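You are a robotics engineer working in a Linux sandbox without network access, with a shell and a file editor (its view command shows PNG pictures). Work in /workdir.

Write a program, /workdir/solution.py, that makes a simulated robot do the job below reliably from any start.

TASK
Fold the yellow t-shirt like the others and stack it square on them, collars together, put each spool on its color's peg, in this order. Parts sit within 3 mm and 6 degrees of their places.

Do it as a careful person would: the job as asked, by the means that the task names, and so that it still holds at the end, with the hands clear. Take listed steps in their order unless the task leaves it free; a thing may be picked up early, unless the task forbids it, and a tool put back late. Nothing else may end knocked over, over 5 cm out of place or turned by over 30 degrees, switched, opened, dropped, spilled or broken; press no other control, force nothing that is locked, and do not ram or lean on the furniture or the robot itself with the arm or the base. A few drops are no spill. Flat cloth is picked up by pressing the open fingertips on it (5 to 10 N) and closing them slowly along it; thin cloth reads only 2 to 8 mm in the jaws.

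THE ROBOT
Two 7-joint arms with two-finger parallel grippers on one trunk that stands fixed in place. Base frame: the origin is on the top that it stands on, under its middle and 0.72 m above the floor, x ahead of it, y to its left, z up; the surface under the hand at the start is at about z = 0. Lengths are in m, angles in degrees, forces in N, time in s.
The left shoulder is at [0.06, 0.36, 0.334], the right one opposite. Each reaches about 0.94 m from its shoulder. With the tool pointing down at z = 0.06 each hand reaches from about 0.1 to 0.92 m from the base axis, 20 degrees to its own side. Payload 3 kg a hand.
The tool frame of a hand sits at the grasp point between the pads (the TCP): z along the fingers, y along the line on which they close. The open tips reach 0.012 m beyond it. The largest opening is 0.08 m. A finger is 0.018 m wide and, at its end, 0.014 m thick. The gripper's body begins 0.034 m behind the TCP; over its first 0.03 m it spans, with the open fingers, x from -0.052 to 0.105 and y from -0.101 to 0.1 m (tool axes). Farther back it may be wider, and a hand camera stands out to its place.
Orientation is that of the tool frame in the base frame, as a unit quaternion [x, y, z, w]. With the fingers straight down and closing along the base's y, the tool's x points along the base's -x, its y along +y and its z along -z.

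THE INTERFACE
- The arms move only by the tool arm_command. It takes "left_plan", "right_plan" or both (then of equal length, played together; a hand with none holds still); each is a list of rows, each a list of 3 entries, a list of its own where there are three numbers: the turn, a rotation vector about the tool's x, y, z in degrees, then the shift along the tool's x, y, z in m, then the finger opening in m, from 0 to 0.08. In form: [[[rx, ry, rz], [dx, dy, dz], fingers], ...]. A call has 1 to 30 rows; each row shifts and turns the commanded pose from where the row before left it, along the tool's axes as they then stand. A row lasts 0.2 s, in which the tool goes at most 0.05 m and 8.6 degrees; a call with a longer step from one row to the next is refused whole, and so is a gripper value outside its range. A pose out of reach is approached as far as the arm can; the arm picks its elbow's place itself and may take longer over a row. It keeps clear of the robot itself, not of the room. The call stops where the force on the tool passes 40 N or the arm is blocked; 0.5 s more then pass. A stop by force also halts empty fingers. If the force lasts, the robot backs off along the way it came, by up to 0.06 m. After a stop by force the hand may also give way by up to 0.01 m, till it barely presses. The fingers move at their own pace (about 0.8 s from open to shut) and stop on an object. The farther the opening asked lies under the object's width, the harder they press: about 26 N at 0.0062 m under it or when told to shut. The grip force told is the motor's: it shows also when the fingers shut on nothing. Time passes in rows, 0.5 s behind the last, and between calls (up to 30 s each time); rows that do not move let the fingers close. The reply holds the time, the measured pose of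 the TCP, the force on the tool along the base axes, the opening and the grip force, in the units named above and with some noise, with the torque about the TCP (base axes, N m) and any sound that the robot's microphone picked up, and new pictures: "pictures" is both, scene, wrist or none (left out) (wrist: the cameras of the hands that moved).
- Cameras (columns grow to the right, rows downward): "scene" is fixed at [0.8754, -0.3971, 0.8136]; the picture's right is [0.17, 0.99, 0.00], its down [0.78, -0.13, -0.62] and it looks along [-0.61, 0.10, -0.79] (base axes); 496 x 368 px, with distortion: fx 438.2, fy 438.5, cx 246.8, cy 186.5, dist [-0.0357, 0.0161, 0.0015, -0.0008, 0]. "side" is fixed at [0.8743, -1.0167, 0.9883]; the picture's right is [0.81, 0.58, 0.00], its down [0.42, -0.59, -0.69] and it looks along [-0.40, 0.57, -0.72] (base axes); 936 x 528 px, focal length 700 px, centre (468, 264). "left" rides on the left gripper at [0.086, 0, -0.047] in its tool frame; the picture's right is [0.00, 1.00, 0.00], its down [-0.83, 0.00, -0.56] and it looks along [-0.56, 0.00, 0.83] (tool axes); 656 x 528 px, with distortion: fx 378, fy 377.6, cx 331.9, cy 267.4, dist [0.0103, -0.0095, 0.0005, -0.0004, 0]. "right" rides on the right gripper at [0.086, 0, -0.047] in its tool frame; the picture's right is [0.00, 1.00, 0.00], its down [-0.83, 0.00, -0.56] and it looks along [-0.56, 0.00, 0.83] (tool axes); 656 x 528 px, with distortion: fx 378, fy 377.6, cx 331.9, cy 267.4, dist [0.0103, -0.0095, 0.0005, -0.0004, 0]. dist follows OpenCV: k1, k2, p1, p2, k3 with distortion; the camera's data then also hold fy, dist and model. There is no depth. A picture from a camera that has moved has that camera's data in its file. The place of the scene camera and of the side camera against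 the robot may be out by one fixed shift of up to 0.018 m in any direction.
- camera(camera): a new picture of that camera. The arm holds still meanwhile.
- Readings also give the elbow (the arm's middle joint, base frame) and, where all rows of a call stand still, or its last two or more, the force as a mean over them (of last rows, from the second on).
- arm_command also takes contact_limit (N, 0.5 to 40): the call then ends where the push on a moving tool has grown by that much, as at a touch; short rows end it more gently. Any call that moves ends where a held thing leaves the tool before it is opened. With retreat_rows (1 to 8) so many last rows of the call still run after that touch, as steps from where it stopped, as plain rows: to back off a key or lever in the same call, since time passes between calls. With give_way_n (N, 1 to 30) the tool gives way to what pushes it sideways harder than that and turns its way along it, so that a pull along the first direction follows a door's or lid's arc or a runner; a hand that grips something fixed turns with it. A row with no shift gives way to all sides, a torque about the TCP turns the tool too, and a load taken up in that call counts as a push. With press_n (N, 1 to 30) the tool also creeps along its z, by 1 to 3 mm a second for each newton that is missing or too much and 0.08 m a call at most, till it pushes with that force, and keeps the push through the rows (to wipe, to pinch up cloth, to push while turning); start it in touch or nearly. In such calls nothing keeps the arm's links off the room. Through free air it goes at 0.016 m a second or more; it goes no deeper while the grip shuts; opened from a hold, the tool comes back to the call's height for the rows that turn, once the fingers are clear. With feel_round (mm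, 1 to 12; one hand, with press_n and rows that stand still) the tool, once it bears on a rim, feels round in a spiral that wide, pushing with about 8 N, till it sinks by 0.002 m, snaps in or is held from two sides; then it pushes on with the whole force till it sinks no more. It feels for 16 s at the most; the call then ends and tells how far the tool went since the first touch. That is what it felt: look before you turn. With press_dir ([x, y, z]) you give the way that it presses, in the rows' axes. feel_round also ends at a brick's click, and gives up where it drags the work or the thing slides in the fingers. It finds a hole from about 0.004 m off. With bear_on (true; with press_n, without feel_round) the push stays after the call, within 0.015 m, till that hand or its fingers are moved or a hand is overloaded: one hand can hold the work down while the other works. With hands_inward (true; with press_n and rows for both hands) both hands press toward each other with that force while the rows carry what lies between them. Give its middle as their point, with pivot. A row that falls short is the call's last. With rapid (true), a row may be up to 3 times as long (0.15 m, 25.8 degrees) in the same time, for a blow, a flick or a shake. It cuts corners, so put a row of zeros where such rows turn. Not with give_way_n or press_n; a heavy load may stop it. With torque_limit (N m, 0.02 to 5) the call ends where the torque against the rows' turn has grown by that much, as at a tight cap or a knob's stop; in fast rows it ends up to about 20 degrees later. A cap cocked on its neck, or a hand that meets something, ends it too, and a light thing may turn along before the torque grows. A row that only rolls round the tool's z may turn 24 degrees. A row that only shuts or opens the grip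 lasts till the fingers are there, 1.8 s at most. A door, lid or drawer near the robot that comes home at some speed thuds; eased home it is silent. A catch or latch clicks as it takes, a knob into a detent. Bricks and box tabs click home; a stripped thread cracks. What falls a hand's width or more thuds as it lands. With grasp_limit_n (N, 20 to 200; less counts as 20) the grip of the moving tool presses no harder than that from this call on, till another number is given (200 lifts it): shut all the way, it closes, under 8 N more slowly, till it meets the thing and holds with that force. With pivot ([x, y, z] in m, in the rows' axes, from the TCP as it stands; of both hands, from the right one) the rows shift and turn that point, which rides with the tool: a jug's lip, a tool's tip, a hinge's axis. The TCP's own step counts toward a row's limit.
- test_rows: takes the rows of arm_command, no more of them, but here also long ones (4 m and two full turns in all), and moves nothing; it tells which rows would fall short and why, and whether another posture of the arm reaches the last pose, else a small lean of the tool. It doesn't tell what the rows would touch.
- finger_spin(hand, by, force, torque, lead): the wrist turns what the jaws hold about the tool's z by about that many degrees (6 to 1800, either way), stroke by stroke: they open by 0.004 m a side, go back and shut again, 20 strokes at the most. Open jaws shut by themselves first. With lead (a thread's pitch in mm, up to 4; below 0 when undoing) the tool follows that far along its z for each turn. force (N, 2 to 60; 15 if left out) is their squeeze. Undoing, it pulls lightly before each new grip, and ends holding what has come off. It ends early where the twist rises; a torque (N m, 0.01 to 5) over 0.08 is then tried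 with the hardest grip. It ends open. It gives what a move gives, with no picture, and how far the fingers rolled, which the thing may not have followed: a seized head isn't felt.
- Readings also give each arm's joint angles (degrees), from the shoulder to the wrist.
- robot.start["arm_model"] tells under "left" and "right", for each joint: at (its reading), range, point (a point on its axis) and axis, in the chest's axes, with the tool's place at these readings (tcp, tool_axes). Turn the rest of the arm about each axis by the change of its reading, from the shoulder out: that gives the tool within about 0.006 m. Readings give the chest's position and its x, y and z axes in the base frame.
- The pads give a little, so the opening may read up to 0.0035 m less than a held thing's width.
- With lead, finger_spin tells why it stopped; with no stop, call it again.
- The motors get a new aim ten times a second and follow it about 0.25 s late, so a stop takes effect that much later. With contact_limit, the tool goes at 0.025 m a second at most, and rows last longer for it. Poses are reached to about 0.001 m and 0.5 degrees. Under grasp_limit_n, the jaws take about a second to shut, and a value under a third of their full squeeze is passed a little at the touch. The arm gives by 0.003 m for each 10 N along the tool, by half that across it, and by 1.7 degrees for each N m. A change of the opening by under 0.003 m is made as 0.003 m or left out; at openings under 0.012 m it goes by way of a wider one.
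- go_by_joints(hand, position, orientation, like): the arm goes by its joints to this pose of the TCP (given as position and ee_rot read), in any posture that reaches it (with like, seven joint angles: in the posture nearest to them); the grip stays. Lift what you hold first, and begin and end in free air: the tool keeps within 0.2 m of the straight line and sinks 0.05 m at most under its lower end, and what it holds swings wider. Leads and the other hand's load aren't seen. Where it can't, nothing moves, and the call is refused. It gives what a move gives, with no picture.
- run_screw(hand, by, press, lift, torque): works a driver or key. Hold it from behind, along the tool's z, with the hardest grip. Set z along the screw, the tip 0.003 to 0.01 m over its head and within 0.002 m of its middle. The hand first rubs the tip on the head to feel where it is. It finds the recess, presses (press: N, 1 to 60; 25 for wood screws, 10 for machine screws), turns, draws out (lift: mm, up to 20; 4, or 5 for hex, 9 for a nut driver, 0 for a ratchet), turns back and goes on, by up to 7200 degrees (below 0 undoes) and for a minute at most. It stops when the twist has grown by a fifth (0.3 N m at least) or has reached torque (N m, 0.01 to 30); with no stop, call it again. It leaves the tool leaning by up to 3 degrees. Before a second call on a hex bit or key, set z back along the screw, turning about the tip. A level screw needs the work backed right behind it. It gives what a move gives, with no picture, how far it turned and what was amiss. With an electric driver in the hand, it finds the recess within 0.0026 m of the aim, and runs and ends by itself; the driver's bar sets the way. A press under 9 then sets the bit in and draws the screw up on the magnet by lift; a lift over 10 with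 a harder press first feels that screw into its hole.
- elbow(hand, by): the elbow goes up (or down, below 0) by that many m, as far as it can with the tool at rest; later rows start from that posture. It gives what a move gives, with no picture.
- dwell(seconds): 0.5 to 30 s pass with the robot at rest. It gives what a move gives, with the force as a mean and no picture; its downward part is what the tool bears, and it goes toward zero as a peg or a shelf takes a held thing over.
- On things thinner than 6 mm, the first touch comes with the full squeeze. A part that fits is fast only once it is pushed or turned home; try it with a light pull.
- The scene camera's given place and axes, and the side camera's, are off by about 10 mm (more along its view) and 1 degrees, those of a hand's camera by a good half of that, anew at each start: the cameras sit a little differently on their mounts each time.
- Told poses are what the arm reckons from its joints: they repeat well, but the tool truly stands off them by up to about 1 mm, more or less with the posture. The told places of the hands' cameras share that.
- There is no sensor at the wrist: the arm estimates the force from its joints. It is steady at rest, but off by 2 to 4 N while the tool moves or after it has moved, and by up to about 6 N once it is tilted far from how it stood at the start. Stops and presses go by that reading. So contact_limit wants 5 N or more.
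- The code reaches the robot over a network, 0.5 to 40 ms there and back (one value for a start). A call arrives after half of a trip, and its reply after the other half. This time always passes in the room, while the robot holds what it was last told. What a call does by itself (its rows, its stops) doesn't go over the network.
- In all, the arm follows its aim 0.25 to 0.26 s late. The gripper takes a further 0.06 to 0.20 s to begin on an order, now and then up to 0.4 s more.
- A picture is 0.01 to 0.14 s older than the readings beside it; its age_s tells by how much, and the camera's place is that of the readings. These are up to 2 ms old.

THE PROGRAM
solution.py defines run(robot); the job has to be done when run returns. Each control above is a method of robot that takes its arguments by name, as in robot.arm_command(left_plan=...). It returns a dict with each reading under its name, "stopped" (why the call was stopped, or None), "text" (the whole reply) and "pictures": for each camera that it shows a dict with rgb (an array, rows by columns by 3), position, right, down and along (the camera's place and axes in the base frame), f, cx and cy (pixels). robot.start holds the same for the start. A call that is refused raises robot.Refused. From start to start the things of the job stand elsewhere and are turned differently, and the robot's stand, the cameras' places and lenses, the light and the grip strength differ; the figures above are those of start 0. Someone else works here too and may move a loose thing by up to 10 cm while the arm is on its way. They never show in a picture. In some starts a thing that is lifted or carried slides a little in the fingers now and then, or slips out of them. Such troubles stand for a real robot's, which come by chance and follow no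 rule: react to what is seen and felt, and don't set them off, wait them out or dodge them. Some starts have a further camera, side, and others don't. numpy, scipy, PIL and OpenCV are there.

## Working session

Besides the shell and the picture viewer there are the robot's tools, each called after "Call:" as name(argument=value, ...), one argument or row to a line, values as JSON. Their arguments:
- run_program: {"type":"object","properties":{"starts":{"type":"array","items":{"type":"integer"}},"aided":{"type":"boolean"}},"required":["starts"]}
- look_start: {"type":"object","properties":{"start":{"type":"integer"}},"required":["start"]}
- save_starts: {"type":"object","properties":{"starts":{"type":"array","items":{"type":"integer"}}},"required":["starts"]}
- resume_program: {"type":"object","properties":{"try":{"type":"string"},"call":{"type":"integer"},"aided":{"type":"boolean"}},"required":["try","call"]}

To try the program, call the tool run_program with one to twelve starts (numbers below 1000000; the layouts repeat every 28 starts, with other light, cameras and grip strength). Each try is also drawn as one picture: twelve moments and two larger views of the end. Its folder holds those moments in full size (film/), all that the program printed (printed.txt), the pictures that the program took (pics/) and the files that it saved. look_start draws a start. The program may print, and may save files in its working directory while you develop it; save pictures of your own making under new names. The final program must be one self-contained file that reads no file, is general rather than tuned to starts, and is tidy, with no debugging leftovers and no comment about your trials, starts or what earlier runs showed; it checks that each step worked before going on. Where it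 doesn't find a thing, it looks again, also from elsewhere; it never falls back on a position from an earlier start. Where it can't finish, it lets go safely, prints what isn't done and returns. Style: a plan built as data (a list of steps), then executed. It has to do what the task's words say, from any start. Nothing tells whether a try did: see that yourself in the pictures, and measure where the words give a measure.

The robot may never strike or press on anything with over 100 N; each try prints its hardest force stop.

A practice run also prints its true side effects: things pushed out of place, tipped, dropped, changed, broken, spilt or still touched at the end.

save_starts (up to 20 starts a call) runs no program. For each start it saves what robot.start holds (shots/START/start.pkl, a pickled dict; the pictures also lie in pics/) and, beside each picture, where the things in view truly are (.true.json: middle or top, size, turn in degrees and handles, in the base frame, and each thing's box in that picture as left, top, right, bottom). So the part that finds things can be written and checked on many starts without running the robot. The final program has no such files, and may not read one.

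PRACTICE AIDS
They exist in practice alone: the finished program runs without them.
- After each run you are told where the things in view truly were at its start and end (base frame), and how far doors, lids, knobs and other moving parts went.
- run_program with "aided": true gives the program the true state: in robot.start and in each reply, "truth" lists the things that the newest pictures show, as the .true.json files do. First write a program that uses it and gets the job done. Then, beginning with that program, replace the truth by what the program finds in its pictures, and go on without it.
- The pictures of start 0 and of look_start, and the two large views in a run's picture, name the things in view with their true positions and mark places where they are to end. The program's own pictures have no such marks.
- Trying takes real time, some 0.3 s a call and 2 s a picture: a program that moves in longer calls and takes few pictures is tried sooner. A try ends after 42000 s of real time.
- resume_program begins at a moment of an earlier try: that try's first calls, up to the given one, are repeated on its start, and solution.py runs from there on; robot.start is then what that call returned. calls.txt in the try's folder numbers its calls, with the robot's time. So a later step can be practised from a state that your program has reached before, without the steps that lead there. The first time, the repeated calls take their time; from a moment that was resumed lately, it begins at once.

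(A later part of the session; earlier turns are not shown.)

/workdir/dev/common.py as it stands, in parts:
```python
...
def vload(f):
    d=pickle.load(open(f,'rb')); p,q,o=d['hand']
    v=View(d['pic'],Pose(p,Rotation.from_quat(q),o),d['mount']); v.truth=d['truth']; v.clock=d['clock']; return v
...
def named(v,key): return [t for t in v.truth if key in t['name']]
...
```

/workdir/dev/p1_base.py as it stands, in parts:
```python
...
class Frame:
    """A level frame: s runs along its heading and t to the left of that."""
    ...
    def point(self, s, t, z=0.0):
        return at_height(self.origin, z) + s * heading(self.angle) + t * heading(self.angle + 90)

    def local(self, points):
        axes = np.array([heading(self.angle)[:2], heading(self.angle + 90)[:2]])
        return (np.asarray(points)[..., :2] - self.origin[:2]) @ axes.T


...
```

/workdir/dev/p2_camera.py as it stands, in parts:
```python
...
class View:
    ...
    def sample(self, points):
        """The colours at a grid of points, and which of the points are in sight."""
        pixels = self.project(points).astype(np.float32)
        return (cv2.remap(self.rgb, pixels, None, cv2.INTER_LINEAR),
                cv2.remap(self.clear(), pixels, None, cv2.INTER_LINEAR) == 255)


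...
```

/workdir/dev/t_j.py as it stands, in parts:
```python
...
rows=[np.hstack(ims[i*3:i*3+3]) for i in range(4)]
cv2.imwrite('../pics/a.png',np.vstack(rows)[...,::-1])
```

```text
  ! t=552 a pose is out of reach ['right hand out of reach, approached as far as the arm can: row 1 (row 1: joint 5, 6 at its end (1 is at the shoulder); short by 0.015 m and 7.0 degrees)']
take the hands away, attempt 2: a pose is out of reach t=552
Not done: put the orange spool on its peg
Not done: put the blue spool on its peg
Not done: take the hands away

start 8: the program ran to its end; ended at 649 s after 611 calls; force stops 0; side effects: none; picture: runs/017_start8/film.png
truly, at the start (base frame, m): yellow t-shirt middle [0.356, -0.055, 0.002], its own corners (two of the hem, then the upper outer ends) [[0.587, 0.112, 0.002], [0.588, -0.221, 0.002], [0.241, -0.307, 0.003], [0.241, 0.197, 0.003]], the middle of its top edge [0.153, -0.055, 0.002], 100% lying open; red darning spool middle [0.563, -0.355, 0.022], turned -3.0 degrees; green darning spool middle [0.479, -0.426, 0.022], turned 96.0 degrees; white darning spool middle [0.377, -0.51, 0.022], turned -76.0 degrees; blue darning spool middle [0.43, -0.557, 0.022], turned -84.0 degrees; orange darning spool middle [0.394, -0.35, 0.022], turned 27.0 degrees; purple darning spool middle [0.435, -0.262, 0.022], turned 29.0 degrees; spool peg board middle [0.28, -0.44, 0.029], turned 90.0 degrees; folded blue t-shirt middle [0.47, 0.285, 0.031], turned 96.0 degrees; folded green t-shirt middle [0.468, 0.289, 0.01], turned 94.0 degrees
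truly, at the end (base frame, m): yellow t-shirt middle [0.481, 0.282, 0.054], its own corners (two of the hem, then the upper outer ends) [[0.394, 0.206, 0.046], [0.391, 0.312, 0.062], [0.431, 0.276, 0.047], [0.426, 0.295, 0.051]], the middle of its top edge [0.376, 0.262, 0.043], 28% lying open; red darning spool middle [0.247, -0.495, 0.044], turned -5.0 degrees; green darning spool middle [0.382, -0.003, 0.016], turned 26.0 degrees; white darning spool middle [0.377, -0.51, 0.022], turned -76.0 degrees; blue darning spool middle [0.43, -0.557, 0.022], turned -84.0 degrees; orange darning spool middle [0.394, -0.35, 0.022], turned 27.0 degrees; purple darning spool middle [0.435, -0.262, 0.022], turned 29.0 degrees; folded blue t-shirt middle [0.47, 0.285, 0.031], turned 96.0 degrees; folded green t-shirt middle [0.468, 0.289, 0.01], turned 94.0 degrees; spool peg board middle [0.28, -0.441, 0.029], turned 90.0 degrees
 1 (row 1: joint 5, 6 at its end (1 is at the shoulder); short by 0.041 m and 7.0 degrees)']
  ! t=626 a pose is out of reach ['right hand out of reach, approached as far as the arm can: row 1 (row 1: joint 5, 6 at its end (1 is at the shoulder); short by 0.031 m and 7.0 degrees)']
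  ! t=628 a pose is out of reach ['right hand out of reach, approached as far as the arm can: row 1 (row 1: joint 5, 6 at its end (1 is at the shoulder); short by 0.041 m and 6.0 degrees)']
  ! t=630 a pose is out of reach ['right hand out of reach, approached as far as the arm can: row 1 (row 1: joint 5, 6 at its end (1 is at the shoulder); short by 0.042 m and 7.0 degrees)']
put the purple spool on its peg, attempt 4: the board is not in view t=631
  ! t=634 a pose is out of reach ['right hand out of reach, approached as far as the arm can: row 1 (row 1: joint 5, 6 at its end (1 is at the shoulder); short by 0.036 m and 7.0 degrees)']
  ! t=636 a pose is out of reach ['right hand out of reach, approached as far as the arm can: row 1 (row 1: joint 5, 6 at its end (1 is at the shoulder); short by 0.041 m and 7.0 degrees)']
  ! t=638 a pose is out of reach ['right hand out of reach, approached as far as the arm can: row 1 (row 1: joint 5, 6 at its end (1 is at the shoulder); short by 0.03 m and 7.0 degrees)']
  ! t=640 a pose is out of reach ['right hand out of reach, approached as far as the arm can: row 1 (row 1: joint 5, 6 at its end (1 is at the shoulder); short by 0.041 m and 6.0 degrees)']
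  ! t=642 a pose is out of reach ['right hand out of reach, approached as far as the arm can: row 1 (row 1: joint 5, 6 at its end (1 is at the shoulder); short by 0.042 m and 7.0 degrees)']
put the purple spool on its peg, attempt 5: the board is not in view t=644
  ! t=646 a pose is out of reach ['right hand out of reach, approached as far as the arm can: row 1 (row 1: joint 5, 6 at its end (1 is at the shoulder); short by 0.041 m and 6.0 degrees)']
take the hands away, attempt 1: a pose is out of reach t=646
  ! t=648 a pose is out of reach ['right hand out of reach, approached as far as the arm can: row 1 (row 1: joint 5, 6 at its end (1 is at the shoulder); short by 0.042 m and 6.0 degrees)']
take the hands away, attempt 2: a pose is out of reach t=648
Not done: put the green spool on its peg
Not done: put the white spool on its peg
Not done: put the blue spool on its peg
Not done: put the orange spool on its peg
Not done: put the purple spool on its peg
Not done: take the hands away

start 25: the program ran to its end; ended at 378 s after 282 calls; force stops 0; side effects: none; picture: runs/017_start25/film.png
truly, at the start (base frame, m): yellow t-shirt middle [0.356, -0.155, 0.002], its own corners (two of the hem, then the upper outer ends) [[0.587, 0.012, 0.002], [0.588, -0.321, 0.002], [0.241, -0.407, 0.003], [0.241, 0.097, 0.003]], the middle of its top edge [0.153, -0.155, 0.002], 100% lying open; red darning spool middle [0.493, -0.413, 0.022], turned -175.0 degrees; green darning spool middle [0.435, -0.465, 0.022], turned 112.0 degrees; white darning spool middle [0.35, -0.663, 0.022], turned 63.0 degrees; blue darning spool middle [0.575, -0.431, 0.022], turned -61.0 degrees; orange darning spool middle [0.354, -0.418, 0.022], turned 75.0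 degrees; purple darning spool middle [0.48, -0.632, 0.022], turned -77.0 degrees; spool peg board middle [0.28, -0.54, 0.029], turned 90.0 degrees
truly, at the end (base frame, m): yellow t-shirt middle [0.382, 0.246, 0.056], its own corners (two of the hem, then the upper outer ends) [[0.277, 0.204, 0.046], [0.314, 0.325, 0.056], [0.317, 0.242, 0.054], [0.332, 0.265, 0.062]], the middle of its top edge [0.277, 0.273, 0.043], 28% lying open; red darning spool middle [0.248, -0.592, 0.044], turned 154.0 degrees; green darning spool middle [0.249, -0.538, 0.044], turned 109.0 degrees; white darning spool middle [0.249, -0.484, 0.044], turned 52.0 degrees; blue darning spool middle [0.314, -0.592, 0.044], turned -91.0 degrees; orange darning spool middle [0.315, -0.538, 0.044], turned 6.0 degrees; purple darning spool middle [0.315, -0.484, 0.044], turned -87.0 degrees; folded blue t-shirt middle [0.371, 0.242, 0.031], turned 79.0 degrees; folded green t-shirt middle [0.375, 0.254, 0.01], turned 77.0 degrees; spool peg board middle [0.281, -0.538, 0.029], turned 90.0 degrees
   strip 0.2 [-0.087  0.087] [-0.092  0.09 ] [-0.092  0.092]
   gaps [0.0067, 0.0067] spread [ 0.045 -0.046]
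   lean 20 (30, 0)
   packet [-0.007 -0.003] [0.001 0.032] [array([-0.091,  0.122]), array([-0.089,  0.093])]
have the shirt square on the pile, attempt 1: the folded shirt is not square on the pile t=161
    survey 3 [] 0
put the green spool on its peg, attempt 1: test drop 0.16 t=210
    survey 3 [('gr', [0.408, -0.512, 0.016], 54)] 0
    lying [ 0.406 -0.511  0.016] 54 pitch -4 open 0.044 room 0.003
put the orange spool on its peg, attempt 1: test drop 0.06 t=324
  ! t=334 a pose is out of reach ['right hand out of reach, approached as far as the arm can: row 5 (row 5: joint 1 at its end (1 is at the shoulder); short by 0.009 m and 1.0 degrees)']
    survey 3 [] 0
Not done: have the shirt square on the pile
Not done: second
```

```bash
cd /workdir
for s in 3 13 18; do grep -B2 "passed its limit" runs/017_start$s/log.txt | grep "^t=" | sed 's/stopped in \(row [0-9]*\).*limit at \([0-9]*\) N.*|/\1 \2N |/' | cut -c1-190; echo; done; for s in 1 3 8 5; do echo "== $s"; head -24 runs/017_start$s/printed.txt | cut -c1-170 | awk '!/joint 5, 6/ || n++<2' | head -16; done
```

```text
t=370.2 v54 {} None | r [ 0.3659 -0.4047  0.1596] F=[-1.3  0.3  0.2] gap=0.0569 g=0
t=372.8 v54 {} None | r [ 0.3664 -0.4029  0.0452] F=[-3.1  0.1  1.6] gap=0.0569 g=0
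t=374.6 v54 {'contact_limit': 10} row 1 40N | r [ 0.3669 -0.4041  0.0207] F=[0.3 0.8 3.2] gap=0.0569 g=0
t=409.3 v59 {} None | r [ 0.367  -0.404   0.1606] F=[-0.5 -0.8 -0.8] gap=0.0558 g=0
t=411.4 v59 {} None | r [ 0.3659 -0.4029  0.0444] F=[-1.   0.6  0. ] gap=0.0558 g=0
t=413.2 v59 {'contact_limit': 10} row 1 40N | r [ 0.3661 -0.4038  0.021 ] F=[-1.2  0.5  3.9] gap=0.0558 g=0
t=440.6 v63 {} None | r [ 0.4291 -0.4042  0.1708] F=[-1.5  1.   0.3] gap=0.0788 g=0
t=447.7 v64 {} None | r [ 0.3667 -0.4051  0.1601] F=[-1.8  1.1  0.8] gap=0.0569 g=0
t=449.1 v64 {} row 3 117N | r [ 0.3662 -0.4043  0.0641] F=[-1.9  0.9  3. ] gap=0.0569 g=0

t=152.0 v20 {'press_n': 7.0} None | l [ 0.3699 -0.0309  0.0192] F=[-0.3  2.9  4.5] gap=0.0495 g=0 r [ 0.3711 -0.1535  0.0179] F=[ 1.6 -0.1  4.7] gap=0.0500 g=0
t=153.6 v20 {'press_n': 7.0} None | l [ 0.37   -0.0316  0.0188] F=[0.8 3.1 6.5] gap=0.0495 g=0 r [ 0.3707 -0.1531  0.0185] F=[ 1.4 -0.1  1.3] gap=0.0500 g=0
t=154.6 v20 {'press_n': 7.0} row 3 51N | l [ 0.3702 -0.0314  0.0196] F=[0.5 0.3 2. ] gap=0.0495 g=0 r [ 0.3702 -0.1541  0.0193] F=[-0.3 -0.4  1.4] gap=0.0500 g=0

t=158.8 v22 {} None | l [ 0.4222 -0.157   0.451 ] F=[-0.5  2.9  0.2] gap=0.0800 g=0
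t=163.3 v23 {} None | l [0.3866 0.1103 0.1801] F=[-0.1  0.7  1.3] gap=0.0800 g=0 r [ 0.3708 -0.3001  0.1804] F=[ 0.7 -0.3 -0.2] gap=0.0800 g=0
t=165.0 v23 {} row 5 58N | l [ 0.3823 -0.0762  0.0882] F=[ 0.3  4.7 -0.3] gap=0.0499 g=0 r [ 0.3798 -0.1162  0.0911] F=[ 1.4 -2.   0.4] gap=0.0499 g=0
t=174.6 v23 {} None | l [ 0.4223 -0.1539  0.4515] F=[1.5 1.6 0.7] gap=0.0800 g=0
t=179.2 v24 {} None | l [0.3882 0.1108 0.1805] F=[ 0.4 -0.4  1.2] gap=0.0800 g=0 r [ 0.3716 -0.3     0.1805] F=[-0.5 -0.6 -0.6] gap=0.0780 g=0
t=180.9 v24 {} row 5 59N | l [ 0.3794 -0.0728  0.0938] F=[-1.3  4.  -0.2] gap=0.0499 g=0 r [ 0.3787 -0.1163  0.0964] F=[ 0.3 -3.7  0.3] gap=0.0499 g=0

== 1
   strip 0.2 [-0.091  0.091] [-0.095  0.092] [-0.09  0.09]
   gaps [0.0069, 0.0073] spread [ 0.045 -0.045]
   lean 20 (30, 0)
   packet [-0.004 -0.009] [0.002 0.023] [array([-0.093,  0.112]), array([-0.089,  0.091])]
    survey 3 [] 0
put the green spool on its peg, attempt 1: test drop 0.06 t=208
    survey 3 [('gr', [0.29, -0.455, 0.043], None)] 0
    feel 2 0.0329
put the orange spool on its peg, attempt 1: test drop 0.03 t=308
    survey 3 [('or', [0.384, -0.455, 0.016], 0)] 0
    lying [ 0.384 -0.456  0.016] 0 pitch -4 open 0.044 room 0.007
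  ! t=357 a pose is out of reach ['right hand out of reach, approached as far as the arm can: row 13 (row 13: joint 5, 6 at its end (1 is at the shoulder); short by 0.001
put the orange spool on its peg, attempt 2: a pose is out of reach t=357
  ! t=360 a pose is out of reach ['right hand out of reach, approached as far as the arm can: row 1 (row 1: joint 5, 6 at its end (1 is at the shoulder); short by 0.034 m
    survey 7 [] 2
put the orange spool on its peg, attempt 3: the spool is nowhere to be seen t=392
== 3
   strip -2.6 [-0.084  0.084] [-0.085  0.087] [-0.089  0.09 ]
   gaps [0.0065, 0.0076] spread [ 0.04  -0.041]
   lean 35 (30, 0)
   packet [-0.003 -0.003] [0.002 0.012] [array([-0.093,  0.101]), array([-0.082,  0.09 ])]
    survey 3 [] 0
put the green spool on its peg, attempt 1: test drop 0.09 t=210
    survey 3 [('gr', [0.312, -0.468, 0.043], None)] 0
put the orange spool on its peg, attempt 1: test drop 0.03 t=297
    survey 3 [('or', [0.37, -0.403, 0.016], 6)] 0
    lying [ 0.37  -0.404  0.016] 6 pitch -4 open 0.044 room 0.007
  ! t=336 a pose is out of reach ['right hand out of reach, approached as far as the arm can: row 2 (row 2: joint 2, 7 at its end (1 is at the shoulder); short by 0.026 m
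put the orange spool on its peg, attempt 2: a pose is out of reach t=336
  ! t=338 a pose is out of reach ['right hand out of reach, approached as far as the arm can: row 1 (row 1: joint 2, 7 at its end (1 is at the shoulder); short by 0.027 m
put the orange spool on its peg, recovery: a pose is out of reach
    survey 3 [('or', [0.37, -0.405, 0.016], 66)] 0
    lying [ 0.366 -0.404  0.016] 66 pitch 0 open 0.056 room -0.003
== 8
   strip -4.2 [-0.091  0.092] [-0.093  0.095] [-0.096  0.095]
   gaps [0.0073, 0.0064] spread [ 0.05  -0.049]
   lean 20 (30, 0)
   packet [ 0.002 -0.023] [0.002 0.009] [array([-0.113,  0.097]), array([-0.089,  0.09 ])]
    survey 3 [] 0
    feel 2 0.0345
put the green spool on its peg, attempt 1: test drop 0.12 t=233
    survey 3 [('gr', [0.385, -0.426, 0.016], 42)] 0
    lying [ 0.384 -0.425  0.016] 42 pitch -4 open 0.044 room 0.007
  ! t=274 a pose is out of reach ["right hand out of reach, approached as far as the arm can: row 9 (row 9: the arm would meet the robot's body; short by 0.015 m and 0.0 
put the green spool on its peg, attempt 2: a pose is out of reach t=274
  ! t=275 a pose is out of reach ["right hand out of reach, approached as far as the arm can: row 1 (row 1: the arm would meet the robot's body; short by 0.025 m and 0.0 
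put the green spool on its peg, recovery: a pose is out of reach
    survey 3 [('gr', [0.388, -0.261, 0.016], 84)] 0
    lying [ 0.387 -0.263  0.016] 84 pitch 0 open 0.056 room 0.007
  ! t=330 a pose is out of reach ['right hand out of reach, approached as far as the arm can: row 12 (row 12: joint 7 at its end (1 is at the shoulder); short by 0.0 m an
== 5
   strip 0.4 [-0.085  0.085] [-0.087  0.086] [-0.085  0.085]
   thin [0.008, 0.0055]
   gaps [0.008, 0.0075] spread [ 0.037 -0.047]
   lean 20 (30, 0)
   packet [-0.007 -0.022] [ 0.008 -0.   ] [array([-0.11 ,  0.088]), array([-0.082,  0.084])]
    survey 3 [] 0
    feel 2 0.0339
put the green spool on its peg, attempt 1: test drop 0.16 t=237
    survey 3 [('gr', [0.479, -0.414, 0.016], -90)] 0
    lying [ 0.429 -0.464  0.016] -90 pitch -4 open 0.044 room 0.003
put the green spool on its peg, attempt 2: the spools no longer stand where they did t=290
    survey 7 [('gr', [0.484, -0.415, 0.016], -90), ('or', [0.416, -0.055, 0.016], -78)] 0
    lying [ 0.485 -0.414  0.016] -90 pitch -4 open 0.044 room 0.006
put the green spool on its peg, attempt 3: the spools no longer stand where they did t=365
    survey 6 [('gr', [0.373, -0.074, 0.016], 18), ('or', [0.409, -0.056, 0.016], 24)] 0
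    lying [ 0.37  -0.079  0.016] 18 pitch -4 open 0.044 room 0.007
```

```bash
cd /workdir/dev && cat t_pk.py; cat > t_pk.py <<'E'
from common import *
run=sys.argv[1]; ims=[]
for s in map(int,sys.argv[2:]):
    fs=sorted(glob.glob(f'/workdir/runs/{run}_start{s}/v*l.pkl')); V=[vload(f) for f in fs[-3:]]
    V=[v for v in V if named(v,'blue t-shirt') and v.clock>V[-1].clock-8]
    v=V[0]; b=named(v,'blue t-shirt')[0]; y=named(v,'yellow')[0]; f=Frame(np.array(b['centre']),b['yaw']-90)
    ss,tt=np.mgrid[-150:150:.8,-140:140:.8]*.001
    im=v.sample(f.point(ss[...,None],tt[...,None],0.058))[0].copy()
    P=lambda s_,t_:(int((t_+.14)/.0008),int((s_+.15)/.0008))
    cv2.rectangle(im,P(-.1145,-.0945),P(.1145,.0945),(255,0,0),1)
    cv2.putText(im,str(s),(5,20),0,.7,(255,255,255),2); ims.append(im)
    if s==int(sys.argv[2]): print(y)
    print(s,'mid',f.local(y['centre']).round(3),y['size'],y.get('foot_top_z'))
while len(ims)%4: ims.append(0*ims[0])
cv2.imwrite('../pics/a.png',np.vstack([np.hstack(ims[i:i+4]) for i in range(0,len(ims),4)])[...,::-1])
E
python t_pk.py 017 0 4 9 13 2 5 11 1 3 8 25
```

```text
from common import *
run=sys.argv[1]; ims=[]
for s in map(int,sys.argv[2:]):
    V=vs(run,s); t=[named(v,'blue t-') for v in V if v.truth and named(v,'blue t-')][-1][0]
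    F=Frame(np.array(t['centre']),t['yaw']-90)
    cand=[v for v in V if distance(v.position,F.origin)<0.06 and v.clock>100]
    v=cand[0]
    p=Plan(v,F.origin,(0.32,0.32),0.052,0.0007); im=p.rgb.copy()
    c=p.cells([F.point(a*0.1145,b*0.0945) for a,b in((1,1),(1,-1),(-1,-1),(-1,1))])
    cv2.polylines(im,[(c*16).astype(np.int32)],True,(255,0,0),1,cv2.LINE_AA,4)
    cv2.putText(im,str(s),(5,20),0,0.7,(255,255,255),2); ims.append(im)
    y=named(v,'yellow')
    if y: print(s,'top_z',y[0]['top_z'],'neck',F.local(np.array(y[0]['neck'])).round(3),'corners',F.local(np.array(y[0]['corners'])).round(3).tolist())
sheet(ims)
{'name': 'yellow t-shirt', 'centre': [0.456, 0.259, 0.054], 'corners': [[0.328, 0.313, 0.045], [0.411, 0.13, 0.062], [0.575, 0.216, 0.057], [0.516, 0.373, 0.06]], 'top_z': 0.079, 'own_corners': [[0.383, 0.169, 0.048], [0.359, 0.245, 0.047], [0.414, 0.209, 0.049], [0.392, 0.283, 0.059]], 'lies_open': 0.28, 'neck': [0.359, 0.207, 0.044]}Traceback (most recent call last):
  File "/workdir/dev/t_pk.py", line 13, in <module>
    print(s,'mid',f.local(y['centre']).round(3),y['size'],y.get('foot_top_z'))
                                                ~^^^^^^^^
KeyError: 'size'
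```

View /workdir/pics/a.png

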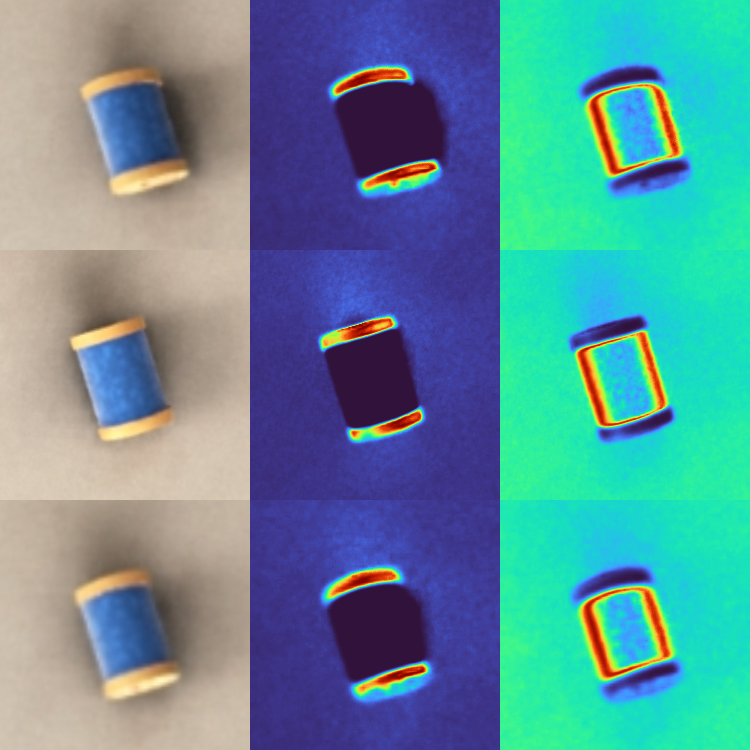

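```bash
cd /workdir; ls; wc -l dev/*.py; cat mk.sh
```

```text
__pycache__
dev
mk.sh
mont.py
pics
runs
shots
solution.py
start0
truth.py
    26 dev/common.py
    16 dev/dbg.py
    39 dev/dry.py
    27 dev/dry2.py
    16 dev/e1.py
    29 dev/e10.py
     4 dev/e11.py
    18 dev/e2.py
    43 dev/e3.py
    81 dev/e4.py
    35 dev/e5.py
    15 dev/e6.py
    25 dev/e7.py
    23 dev/e8.py
    16 dev/e9.py
     4 dev/ids.py
    34 dev/kin.py
    71 dev/lib0.py
    76 dev/p1_base.py
   142 dev/p2_camera.py
    97 dev/p3_rig.py
   122 dev/p4_cloth.py
   288 dev/p5_fold.py
   158 dev/p6_parts.py
   280 dev/p7_spools.py
    65 dev/p8_run.py
    14 dev/t_a.py
     6 dev/t_b.py
    11 dev/t_c.py
    17 dev/t_cal.py
    13 dev/t_d.py
     6 dev/t_e.py
     5 dev/t_f.py
    23 dev/t_g.py
    18 dev/t_h.py
     3 dev/t_i.py
    11 dev/t_j.py
    17 dev/t_k.py
    18 dev/t_l.py
    12 dev/t_m.py
    15 dev/t_pk.py
    31 dev/vis0.py
  1970 total
#!/bin/bash
# mk.sh extra... : parts + dev extras -> solution.py
cd /workdir/dev; cat p[1-8]_*.py "$@" > ../solution.py; python -m py_compile ../solution.py
```

```bash
cd /workdir/dev; cat p1_base.py p2_camera.py p3_rig.py
```

```text
"""Fold the yellow t-shirt onto the pile, then put each spool on the peg of its colour.

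Lengths are in metres and angles in degrees, in the robot's base frame.
"""
import itertools
import math
from dataclasses import dataclass, field, replace
from typing import Callable

import cv2
import numpy as np
from scipy.ndimage import gaussian_filter1d
from scipy.optimize import least_squares, linear_sum_assignment
from scipy.spatial import KDTree
from scipy.spatial.transform import Rotation

HANDS = ("left", "right")
UP = np.array([0.0, 0.0, 1.0])
FULL_OPENING = 0.08
TIP = 0.012                                     # the fingertips' reach beyond the TCP
LENS_PLACE = np.array([0.086, 0.0, -0.047])     # the hand camera, in the tool frame
LENS_AXIS = np.array([-0.56, 0.0, 0.83])
CLOTH_HEIGHT = 0.004                            # the upper face of cloth that lies on the table


class StepFailed(Exception):
    """A step could not be completed."""


class NotSeen(StepFailed):
    """A picture does not show what was looked for."""


def down(yaw=0.0, pitch=0.0, roll=0.0):
    """Fingers down, leaning by pitch toward -x and by roll toward +y, then turned by yaw."""
    lean = Rotation.from_euler("yxz", [pitch, roll, yaw], degrees=True)
    return lean * Rotation.from_quat([0, 1, 0, 0])


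def heading(angle):
    """The level unit vector at this angle from the x axis."""
    return np.array([math.cos(math.radians(angle)), math.sin(math.radians(angle)), 0.0])


def at_height(point, z):
    return np.array([point[0], point[1], z])


def distance(a, b):
    """The level distance between two points."""
    return math.hypot(a[0] - b[0], a[1] - b[1])


@dataclass
class Frame:
    """A level frame: s runs along its heading and t to the left of that."""
    origin: np.ndarray
    angle: float

    def point(self, s, t, z=0.0):
        return at_height(self.origin, z) + s * heading(self.angle) + t * heading(self.angle + 90)

    def local(self, points):
        axes = np.array([heading(self.angle)[:2], heading(self.angle + 90)[:2]])
        return (np.asarray(points)[..., :2] - self.origin[:2]) @ axes.T


@dataclass
class Pose:
    """A hand's TCP, orientation and opening; None stands for 'as it is'."""
    position: np.ndarray = None
    rotation: Rotation = None
    opening: float = None

    def completed(self, other):
        return replace(other, **{name: value for name, value in vars(self).items() if value is not None})


# ---------------------------------------------------------------- pictures

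class View:
    """One picture of a hand camera, with its geometry corrected for the camera's true mount."""

    def __init__(self, picture, hand, mount):
        self.picture, self.hand, self.rgb = picture, hand, picture["rgb"]
        told = Rotation.from_matrix(np.column_stack([picture[k] for k in ("right", "down", "along")]))
        self.position = np.asarray(picture["position"]) + told.apply(mount[:3])
        self.axes = (told * Rotation.from_rotvec(mount[3:])).as_matrix()
        self.matrix = np.array([[picture["f"], 0, picture["cx"]],
                                [0, picture.get("fy", picture["f"]), picture["cy"]], [0, 0, 1.0]])
        self.dist = np.asarray(picture.get("dist", np.zeros(5)), float)

    def remounted(self, mount):
        return View(self.picture, self.hand, mount)

    def project(self, points):
        """The pixels of points; those behind the camera or far out of its view land outside the picture."""
        local = (np.asarray(points, float) - self.position) @ self.axes
        depth = np.maximum(local[..., 2], 1e-4)
        x, y = np.clip(local[..., 0] / depth, -1.3, 1.3), np.clip(local[..., 1] / depth, -1.3, 1.3)
        k1, k2, p1, p2, k3 = self.dist
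        r2 = x * x + y * y
        radial = 1 + r2 * (k1 + r2 * (k2 + r2 * k3))
        u = x * radial + 2 * p1 * x * y + p2 * (r2 + 2 * x * x)
        v = y * radial + p1 * (r2 + 2 * y * y) + 2 * p2 * x * y
        return np.stack([u, v], -1) * np.diag(self.matrix)[:2] + self.matrix[:2, 2]

    def rays(self, pixels):
        flat = cv2.undistortPoints(np.asarray(pixels, float).reshape(-1, 1, 2), self.matrix, self.dist)[:, 0]
        return np.column_stack([flat, np.ones(len(flat))]) @ self.axes.T

    def ground(self, pixels, z):
        """Where the pixels' rays meet the level plane at height z."""
        rays = self.rays(pixels)
        return self.position + rays * ((z - self.position[2]) / rays[:, 2:])

    def clear(self):
        """The pixels that the fingers do not hide."""
        mask = np.full(self.rgb.shape[:2], 255, np.uint8)
        for side in (-1, 1):
            inner = self.hand.opening / 2 - 0.002
            corners = [(x, side * (inner + y), z) for x in (-0.011, 0.011)
                       for y, z in ((0, 0.013), (0.018, 0.013), (0, -0.012), (0.008, -0.035), (0.04, -0.035))]
            pixels = self.project(self.hand.position + self.hand.rotation.apply(corners))
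            cv2.fillConvexPoly(mask, cv2.convexHull(pixels.astype(np.int32)), 0)
        return cv2.erode(mask, np.ones((13, 13), np.uint8))

    def sample(self, points):
        """The colours at a grid of points, and which of the points are in sight."""
        pixels = self.project(points).astype(np.float32)
        return (cv2.remap(self.rgb, pixels, None, cv2.INTER_LINEAR),
                cv2.remap(self.clear(), pixels, None, cv2.INTER_LINEAR) == 255)


class Plan:
    """A view redrawn from above on the level plane at height z: rows run along x and columns along y."""

    def __init__(self, view, centre, size, z, cell=0.001):
        self.cell, self.z = cell, z
        self.corner = np.asarray(centre[:2], float) - np.asarray(size) / 2
        rows, columns = np.mgrid[:round(size[0] / cell), :round(size[1] / cell)]
        self.rgb, self.seen = view.sample(self.points(np.stack([columns, rows], -1)))
        self.hsv = cv2.cvtColor(cv2.GaussianBlur(self.rgb, (0, 0), 0.8), cv2.COLOR_RGB2HSV)

    def points(self, cells):
        """The places of cells, each given as column and row."""
        xy = self.corner + np.asarray(cells, float)[..., ::-1] * self.cell
        return np.concatenate([xy, np.full(xy.shape[:-1] + (1,), self.z)], -1)

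    def cells(self, points):
        return ((np.asarray(points)[..., :2] - self.corner) / self.cell)[..., ::-1]


def disc(radius):
    return cv2.getStructuringElement(cv2.MORPH_ELLIPSE, (2 * radius + 1, 2 * radius + 1))


def contours_of(mask):
    found = cv2.findContours(mask.astype(np.uint8), cv2.RETR_EXTERNAL, cv2.CHAIN_APPROX_NONE)[0]
    return sorted(found, key=cv2.contourArea, reverse=True)


def filled(contour, shape):
    return cv2.drawContours(np.zeros(shape[:2], np.uint8), [contour], -1, 1, -1) > 0


def is_yellow(hsv):
    return (hsv[..., 0] >= 14) & (hsv[..., 0] <= 33) & (hsv[..., 1] > 125) & (hsv[..., 2] > 55)


def weave(plan):
    """The fine texture of a plan, free of shading."""
    grey = cv2.cvtColor(plan.rgb, cv2.COLOR_RGB2GRAY).astype(np.float32)
    return cv2.GaussianBlur(grey, (0, 0), 1.0) / (cv2.GaussianBlur(grey, (0, 0), 6) + 1) - 1


def match_weave(first, second, centre, z, search):
    """Pairs of pixels, one in each view, that show the same spot of the yellow cloth."""
    plans = [Plan(view, centre, (0.5, 0.5), z) for view in (first, second)]
    half = 16
    usable = cv2.erode((plans[0].seen & plans[1].seen & is_yellow(plans[0].hsv)).astype(np.uint8),
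                       np.ones((2 * half + 1,) * 2, np.uint8))
    a, b = map(weave, plans)
    margin, pairs = half + search, []
    for row, column in itertools.product(range(margin, 500 - margin, 20), repeat=2):
        if not usable[row, column]:
            continue
        score = cv2.matchTemplate(b[row - margin:row + margin + 1, column - margin:column + margin + 1],
                                  a[row - half:row + half + 1, column - half:column + half + 1],
                                  cv2.TM_CCOEFF_NORMED)
        _, best, _, (j, i) = cv2.minMaxLoc(score)
        if best > 0.5 and 0 < i < 2 * search and 0 < j < 2 * search:
            peak = [(p - n) / (2 * (p + n - 2 * best) - 1e-9)
                    for p, n in ((score[i, j - 1], score[i, j + 1]), (score[i - 1, j], score[i + 1, j]))]
            pairs.append([(column, row), (column + j - search + peak[0], row + i - search + peak[1])])
    spots = plans[0].points(np.reshape(pairs, (-1, 2, 2)))
    return first.project(spots[:, 0]), second.project(spots[:, 1])


def fit_mount(views, centre, z):
    """The camera's shift and turn on its mount that make its views of flat cloth agree, and their misfit."""
    mount, misfit = np.zeros(6), math.inf
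    for search in (32, 5):
        now = [view.remounted(mount) for view in views]
        matches = [(i, j, *match_weave(now[i], now[j], centre, z, search))
                   for i, j in itertools.combinations(range(len(views)), 2)]
        matches = [match for match in matches if len(match[2]) >= 8]
        if len(matches) < len(views):
            return mount, math.inf

        def gaps(guess):
            trial = [view.remounted(guess) for view in views]
            apart = [(trial[i].ground(p, z) - trial[j].ground(q, z))[:, :2].ravel() for i, j, p, q in matches]
            return np.concatenate(apart + [guess * 0.02])

        fit = least_squares(gaps, mount, loss="soft_l1", f_scale=0.0005, x_scale=0.01)
        mount, misfit = fit.x, np.median(np.abs(fit.fun))
    return mount, misfit


# ---------------------------------------------------------------- motion

def tip_at(point, rotation, opening=None):
    """The pose that puts the fingertips on a point."""
    return Pose(point - rotation.apply([0, 0, TIP]), rotation, opening)


def aimed_at(point, away, rotation):
    """The pose from which the hand camera looks straight at a point from that far away."""
    return Pose(point - rotation.apply(LENS_PLACE + away * LENS_AXIS), rotation, FULL_OPENING)


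def overlooking(point, height, yaw=0.0):
    """The pose that holds the hand camera that high over a point, with the fingers out of the way."""
    rotation = down(yaw, 25)
    return Pose(at_height(point, height) - rotation.apply(LENS_PLACE), rotation, FULL_OPENING)


class Rig:
    """The two arms with their cameras. A path is a list of poses; the hands' paths are played in step."""

    ROWS_PER_CALL = 30

    def __init__(self, robot):
        self.robot, self.reply = robot, robot.start
        self.asked = dict.fromkeys(HANDS, FULL_OPENING)
        self.mounts = {hand: np.zeros(6) for hand in HANDS}

    def pose(self, hand):
        return Pose(np.array(self.reply[hand + "_position"]), Rotation.from_quat(self.reply[hand + "_ee_rot"]),
                    self.reply[hand + "_finger_gap"])

    def shifted(self, hand, shift, opening=None):
        return Pose(self.pose(hand).position + shift, opening=opening)

    def rows(self, paths, step, turn):
        """The rows of each hand, with at most that step and turn in a row."""
        now = {hand: replace(self.pose(hand), opening=self.asked[hand]) for hand in paths}
        plans = {hand: [] for hand in paths}
        for poses in itertools.zip_longest(*paths.values(), fillvalue=Pose()):
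            goals = {hand: pose.completed(now[hand]) for hand, pose in zip(paths, poses)}
            shifts = {hand: goals[hand].position - now[hand].position for hand in paths}
            turns = {hand: (now[hand].rotation.inv() * goals[hand].rotation).as_rotvec(degrees=True) for hand in paths}
            count = max(1, *(math.ceil(max(np.linalg.norm(shifts[hand]) / step, np.linalg.norm(turns[hand]) / turn))
                             for hand in paths))
            for hand, index in itertools.product(paths, range(count)):
                facing = now[hand].rotation * Rotation.from_rotvec(turns[hand] * index / count, degrees=True)
                opening = np.interp(index + 1, [0, count], [now[hand].opening, goals[hand].opening])
                plans[hand].append([(turns[hand] / count).tolist(), facing.inv().apply(shifts[hand] / count).tolist(),
                                    float(np.clip(opening, 0, FULL_OPENING))])
            now = goals
        return plans

    def attempt(self, paths, step=0.045, **options):
        """Follow the paths; returns why the arms ended early, or None."""
        plans = self.rows(paths, step, turn=8.0)
        for first in range(0, max(map(len, plans.values())), self.ROWS_PER_CALL):
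            part = {hand: rows[first:first + self.ROWS_PER_CALL] for hand, rows in plans.items()}
            self.reply = self.robot.arm_command(**{hand + "_plan": rows for hand, rows in part.items()}, **options)
            self.asked.update({hand: rows[-1][2] for hand, rows in part.items()})
            if self.reply["stopped"]:
                return self.reply["stopped"]
            if "out of reach" in self.reply["text"]:
                return "a pose is out of reach"
        return None

    def move(self, paths, step=0.045, **options):
        trouble = self.attempt(paths, step, **options)
        if trouble:
            raise StepFailed(trouble)

    def can_follow(self, paths):
        plans = self.rows(paths, step=0.3, turn=45.0)
        reply = self.robot.test_rows(**{hand + "_plan": rows for hand, rows in plans.items()})
        return "fall short" not in reply["text"]

    def look(self, hand):
        self.reply = self.robot.dwell(seconds=0.5)
        return View(self.robot.camera(camera=hand)["pictures"][hand], self.pose(hand), self.mounts[hand])

    def search(self, hand, poses, find):
        """Look from one pose after another till find makes something of the view."""
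        for pose in poses:
            self.attempt({hand: [pose]})
            try:
                return find(self.look(hand))
            except NotSeen as error:
                missing = error
        raise missing


def lookouts(point, height):
    """Poses to look at a point from: straight over it first, then from higher up and from round about."""
    shifts = [(0, 0, 0), (0.03, 0, 0.08), (0.04, 0.1, 0.08), (0.04, -0.1, 0.08), (0.12, 0, 0.05)]
    return [overlooking(point + shift, height + shift[2]) for shift in np.array(shifts)]
```

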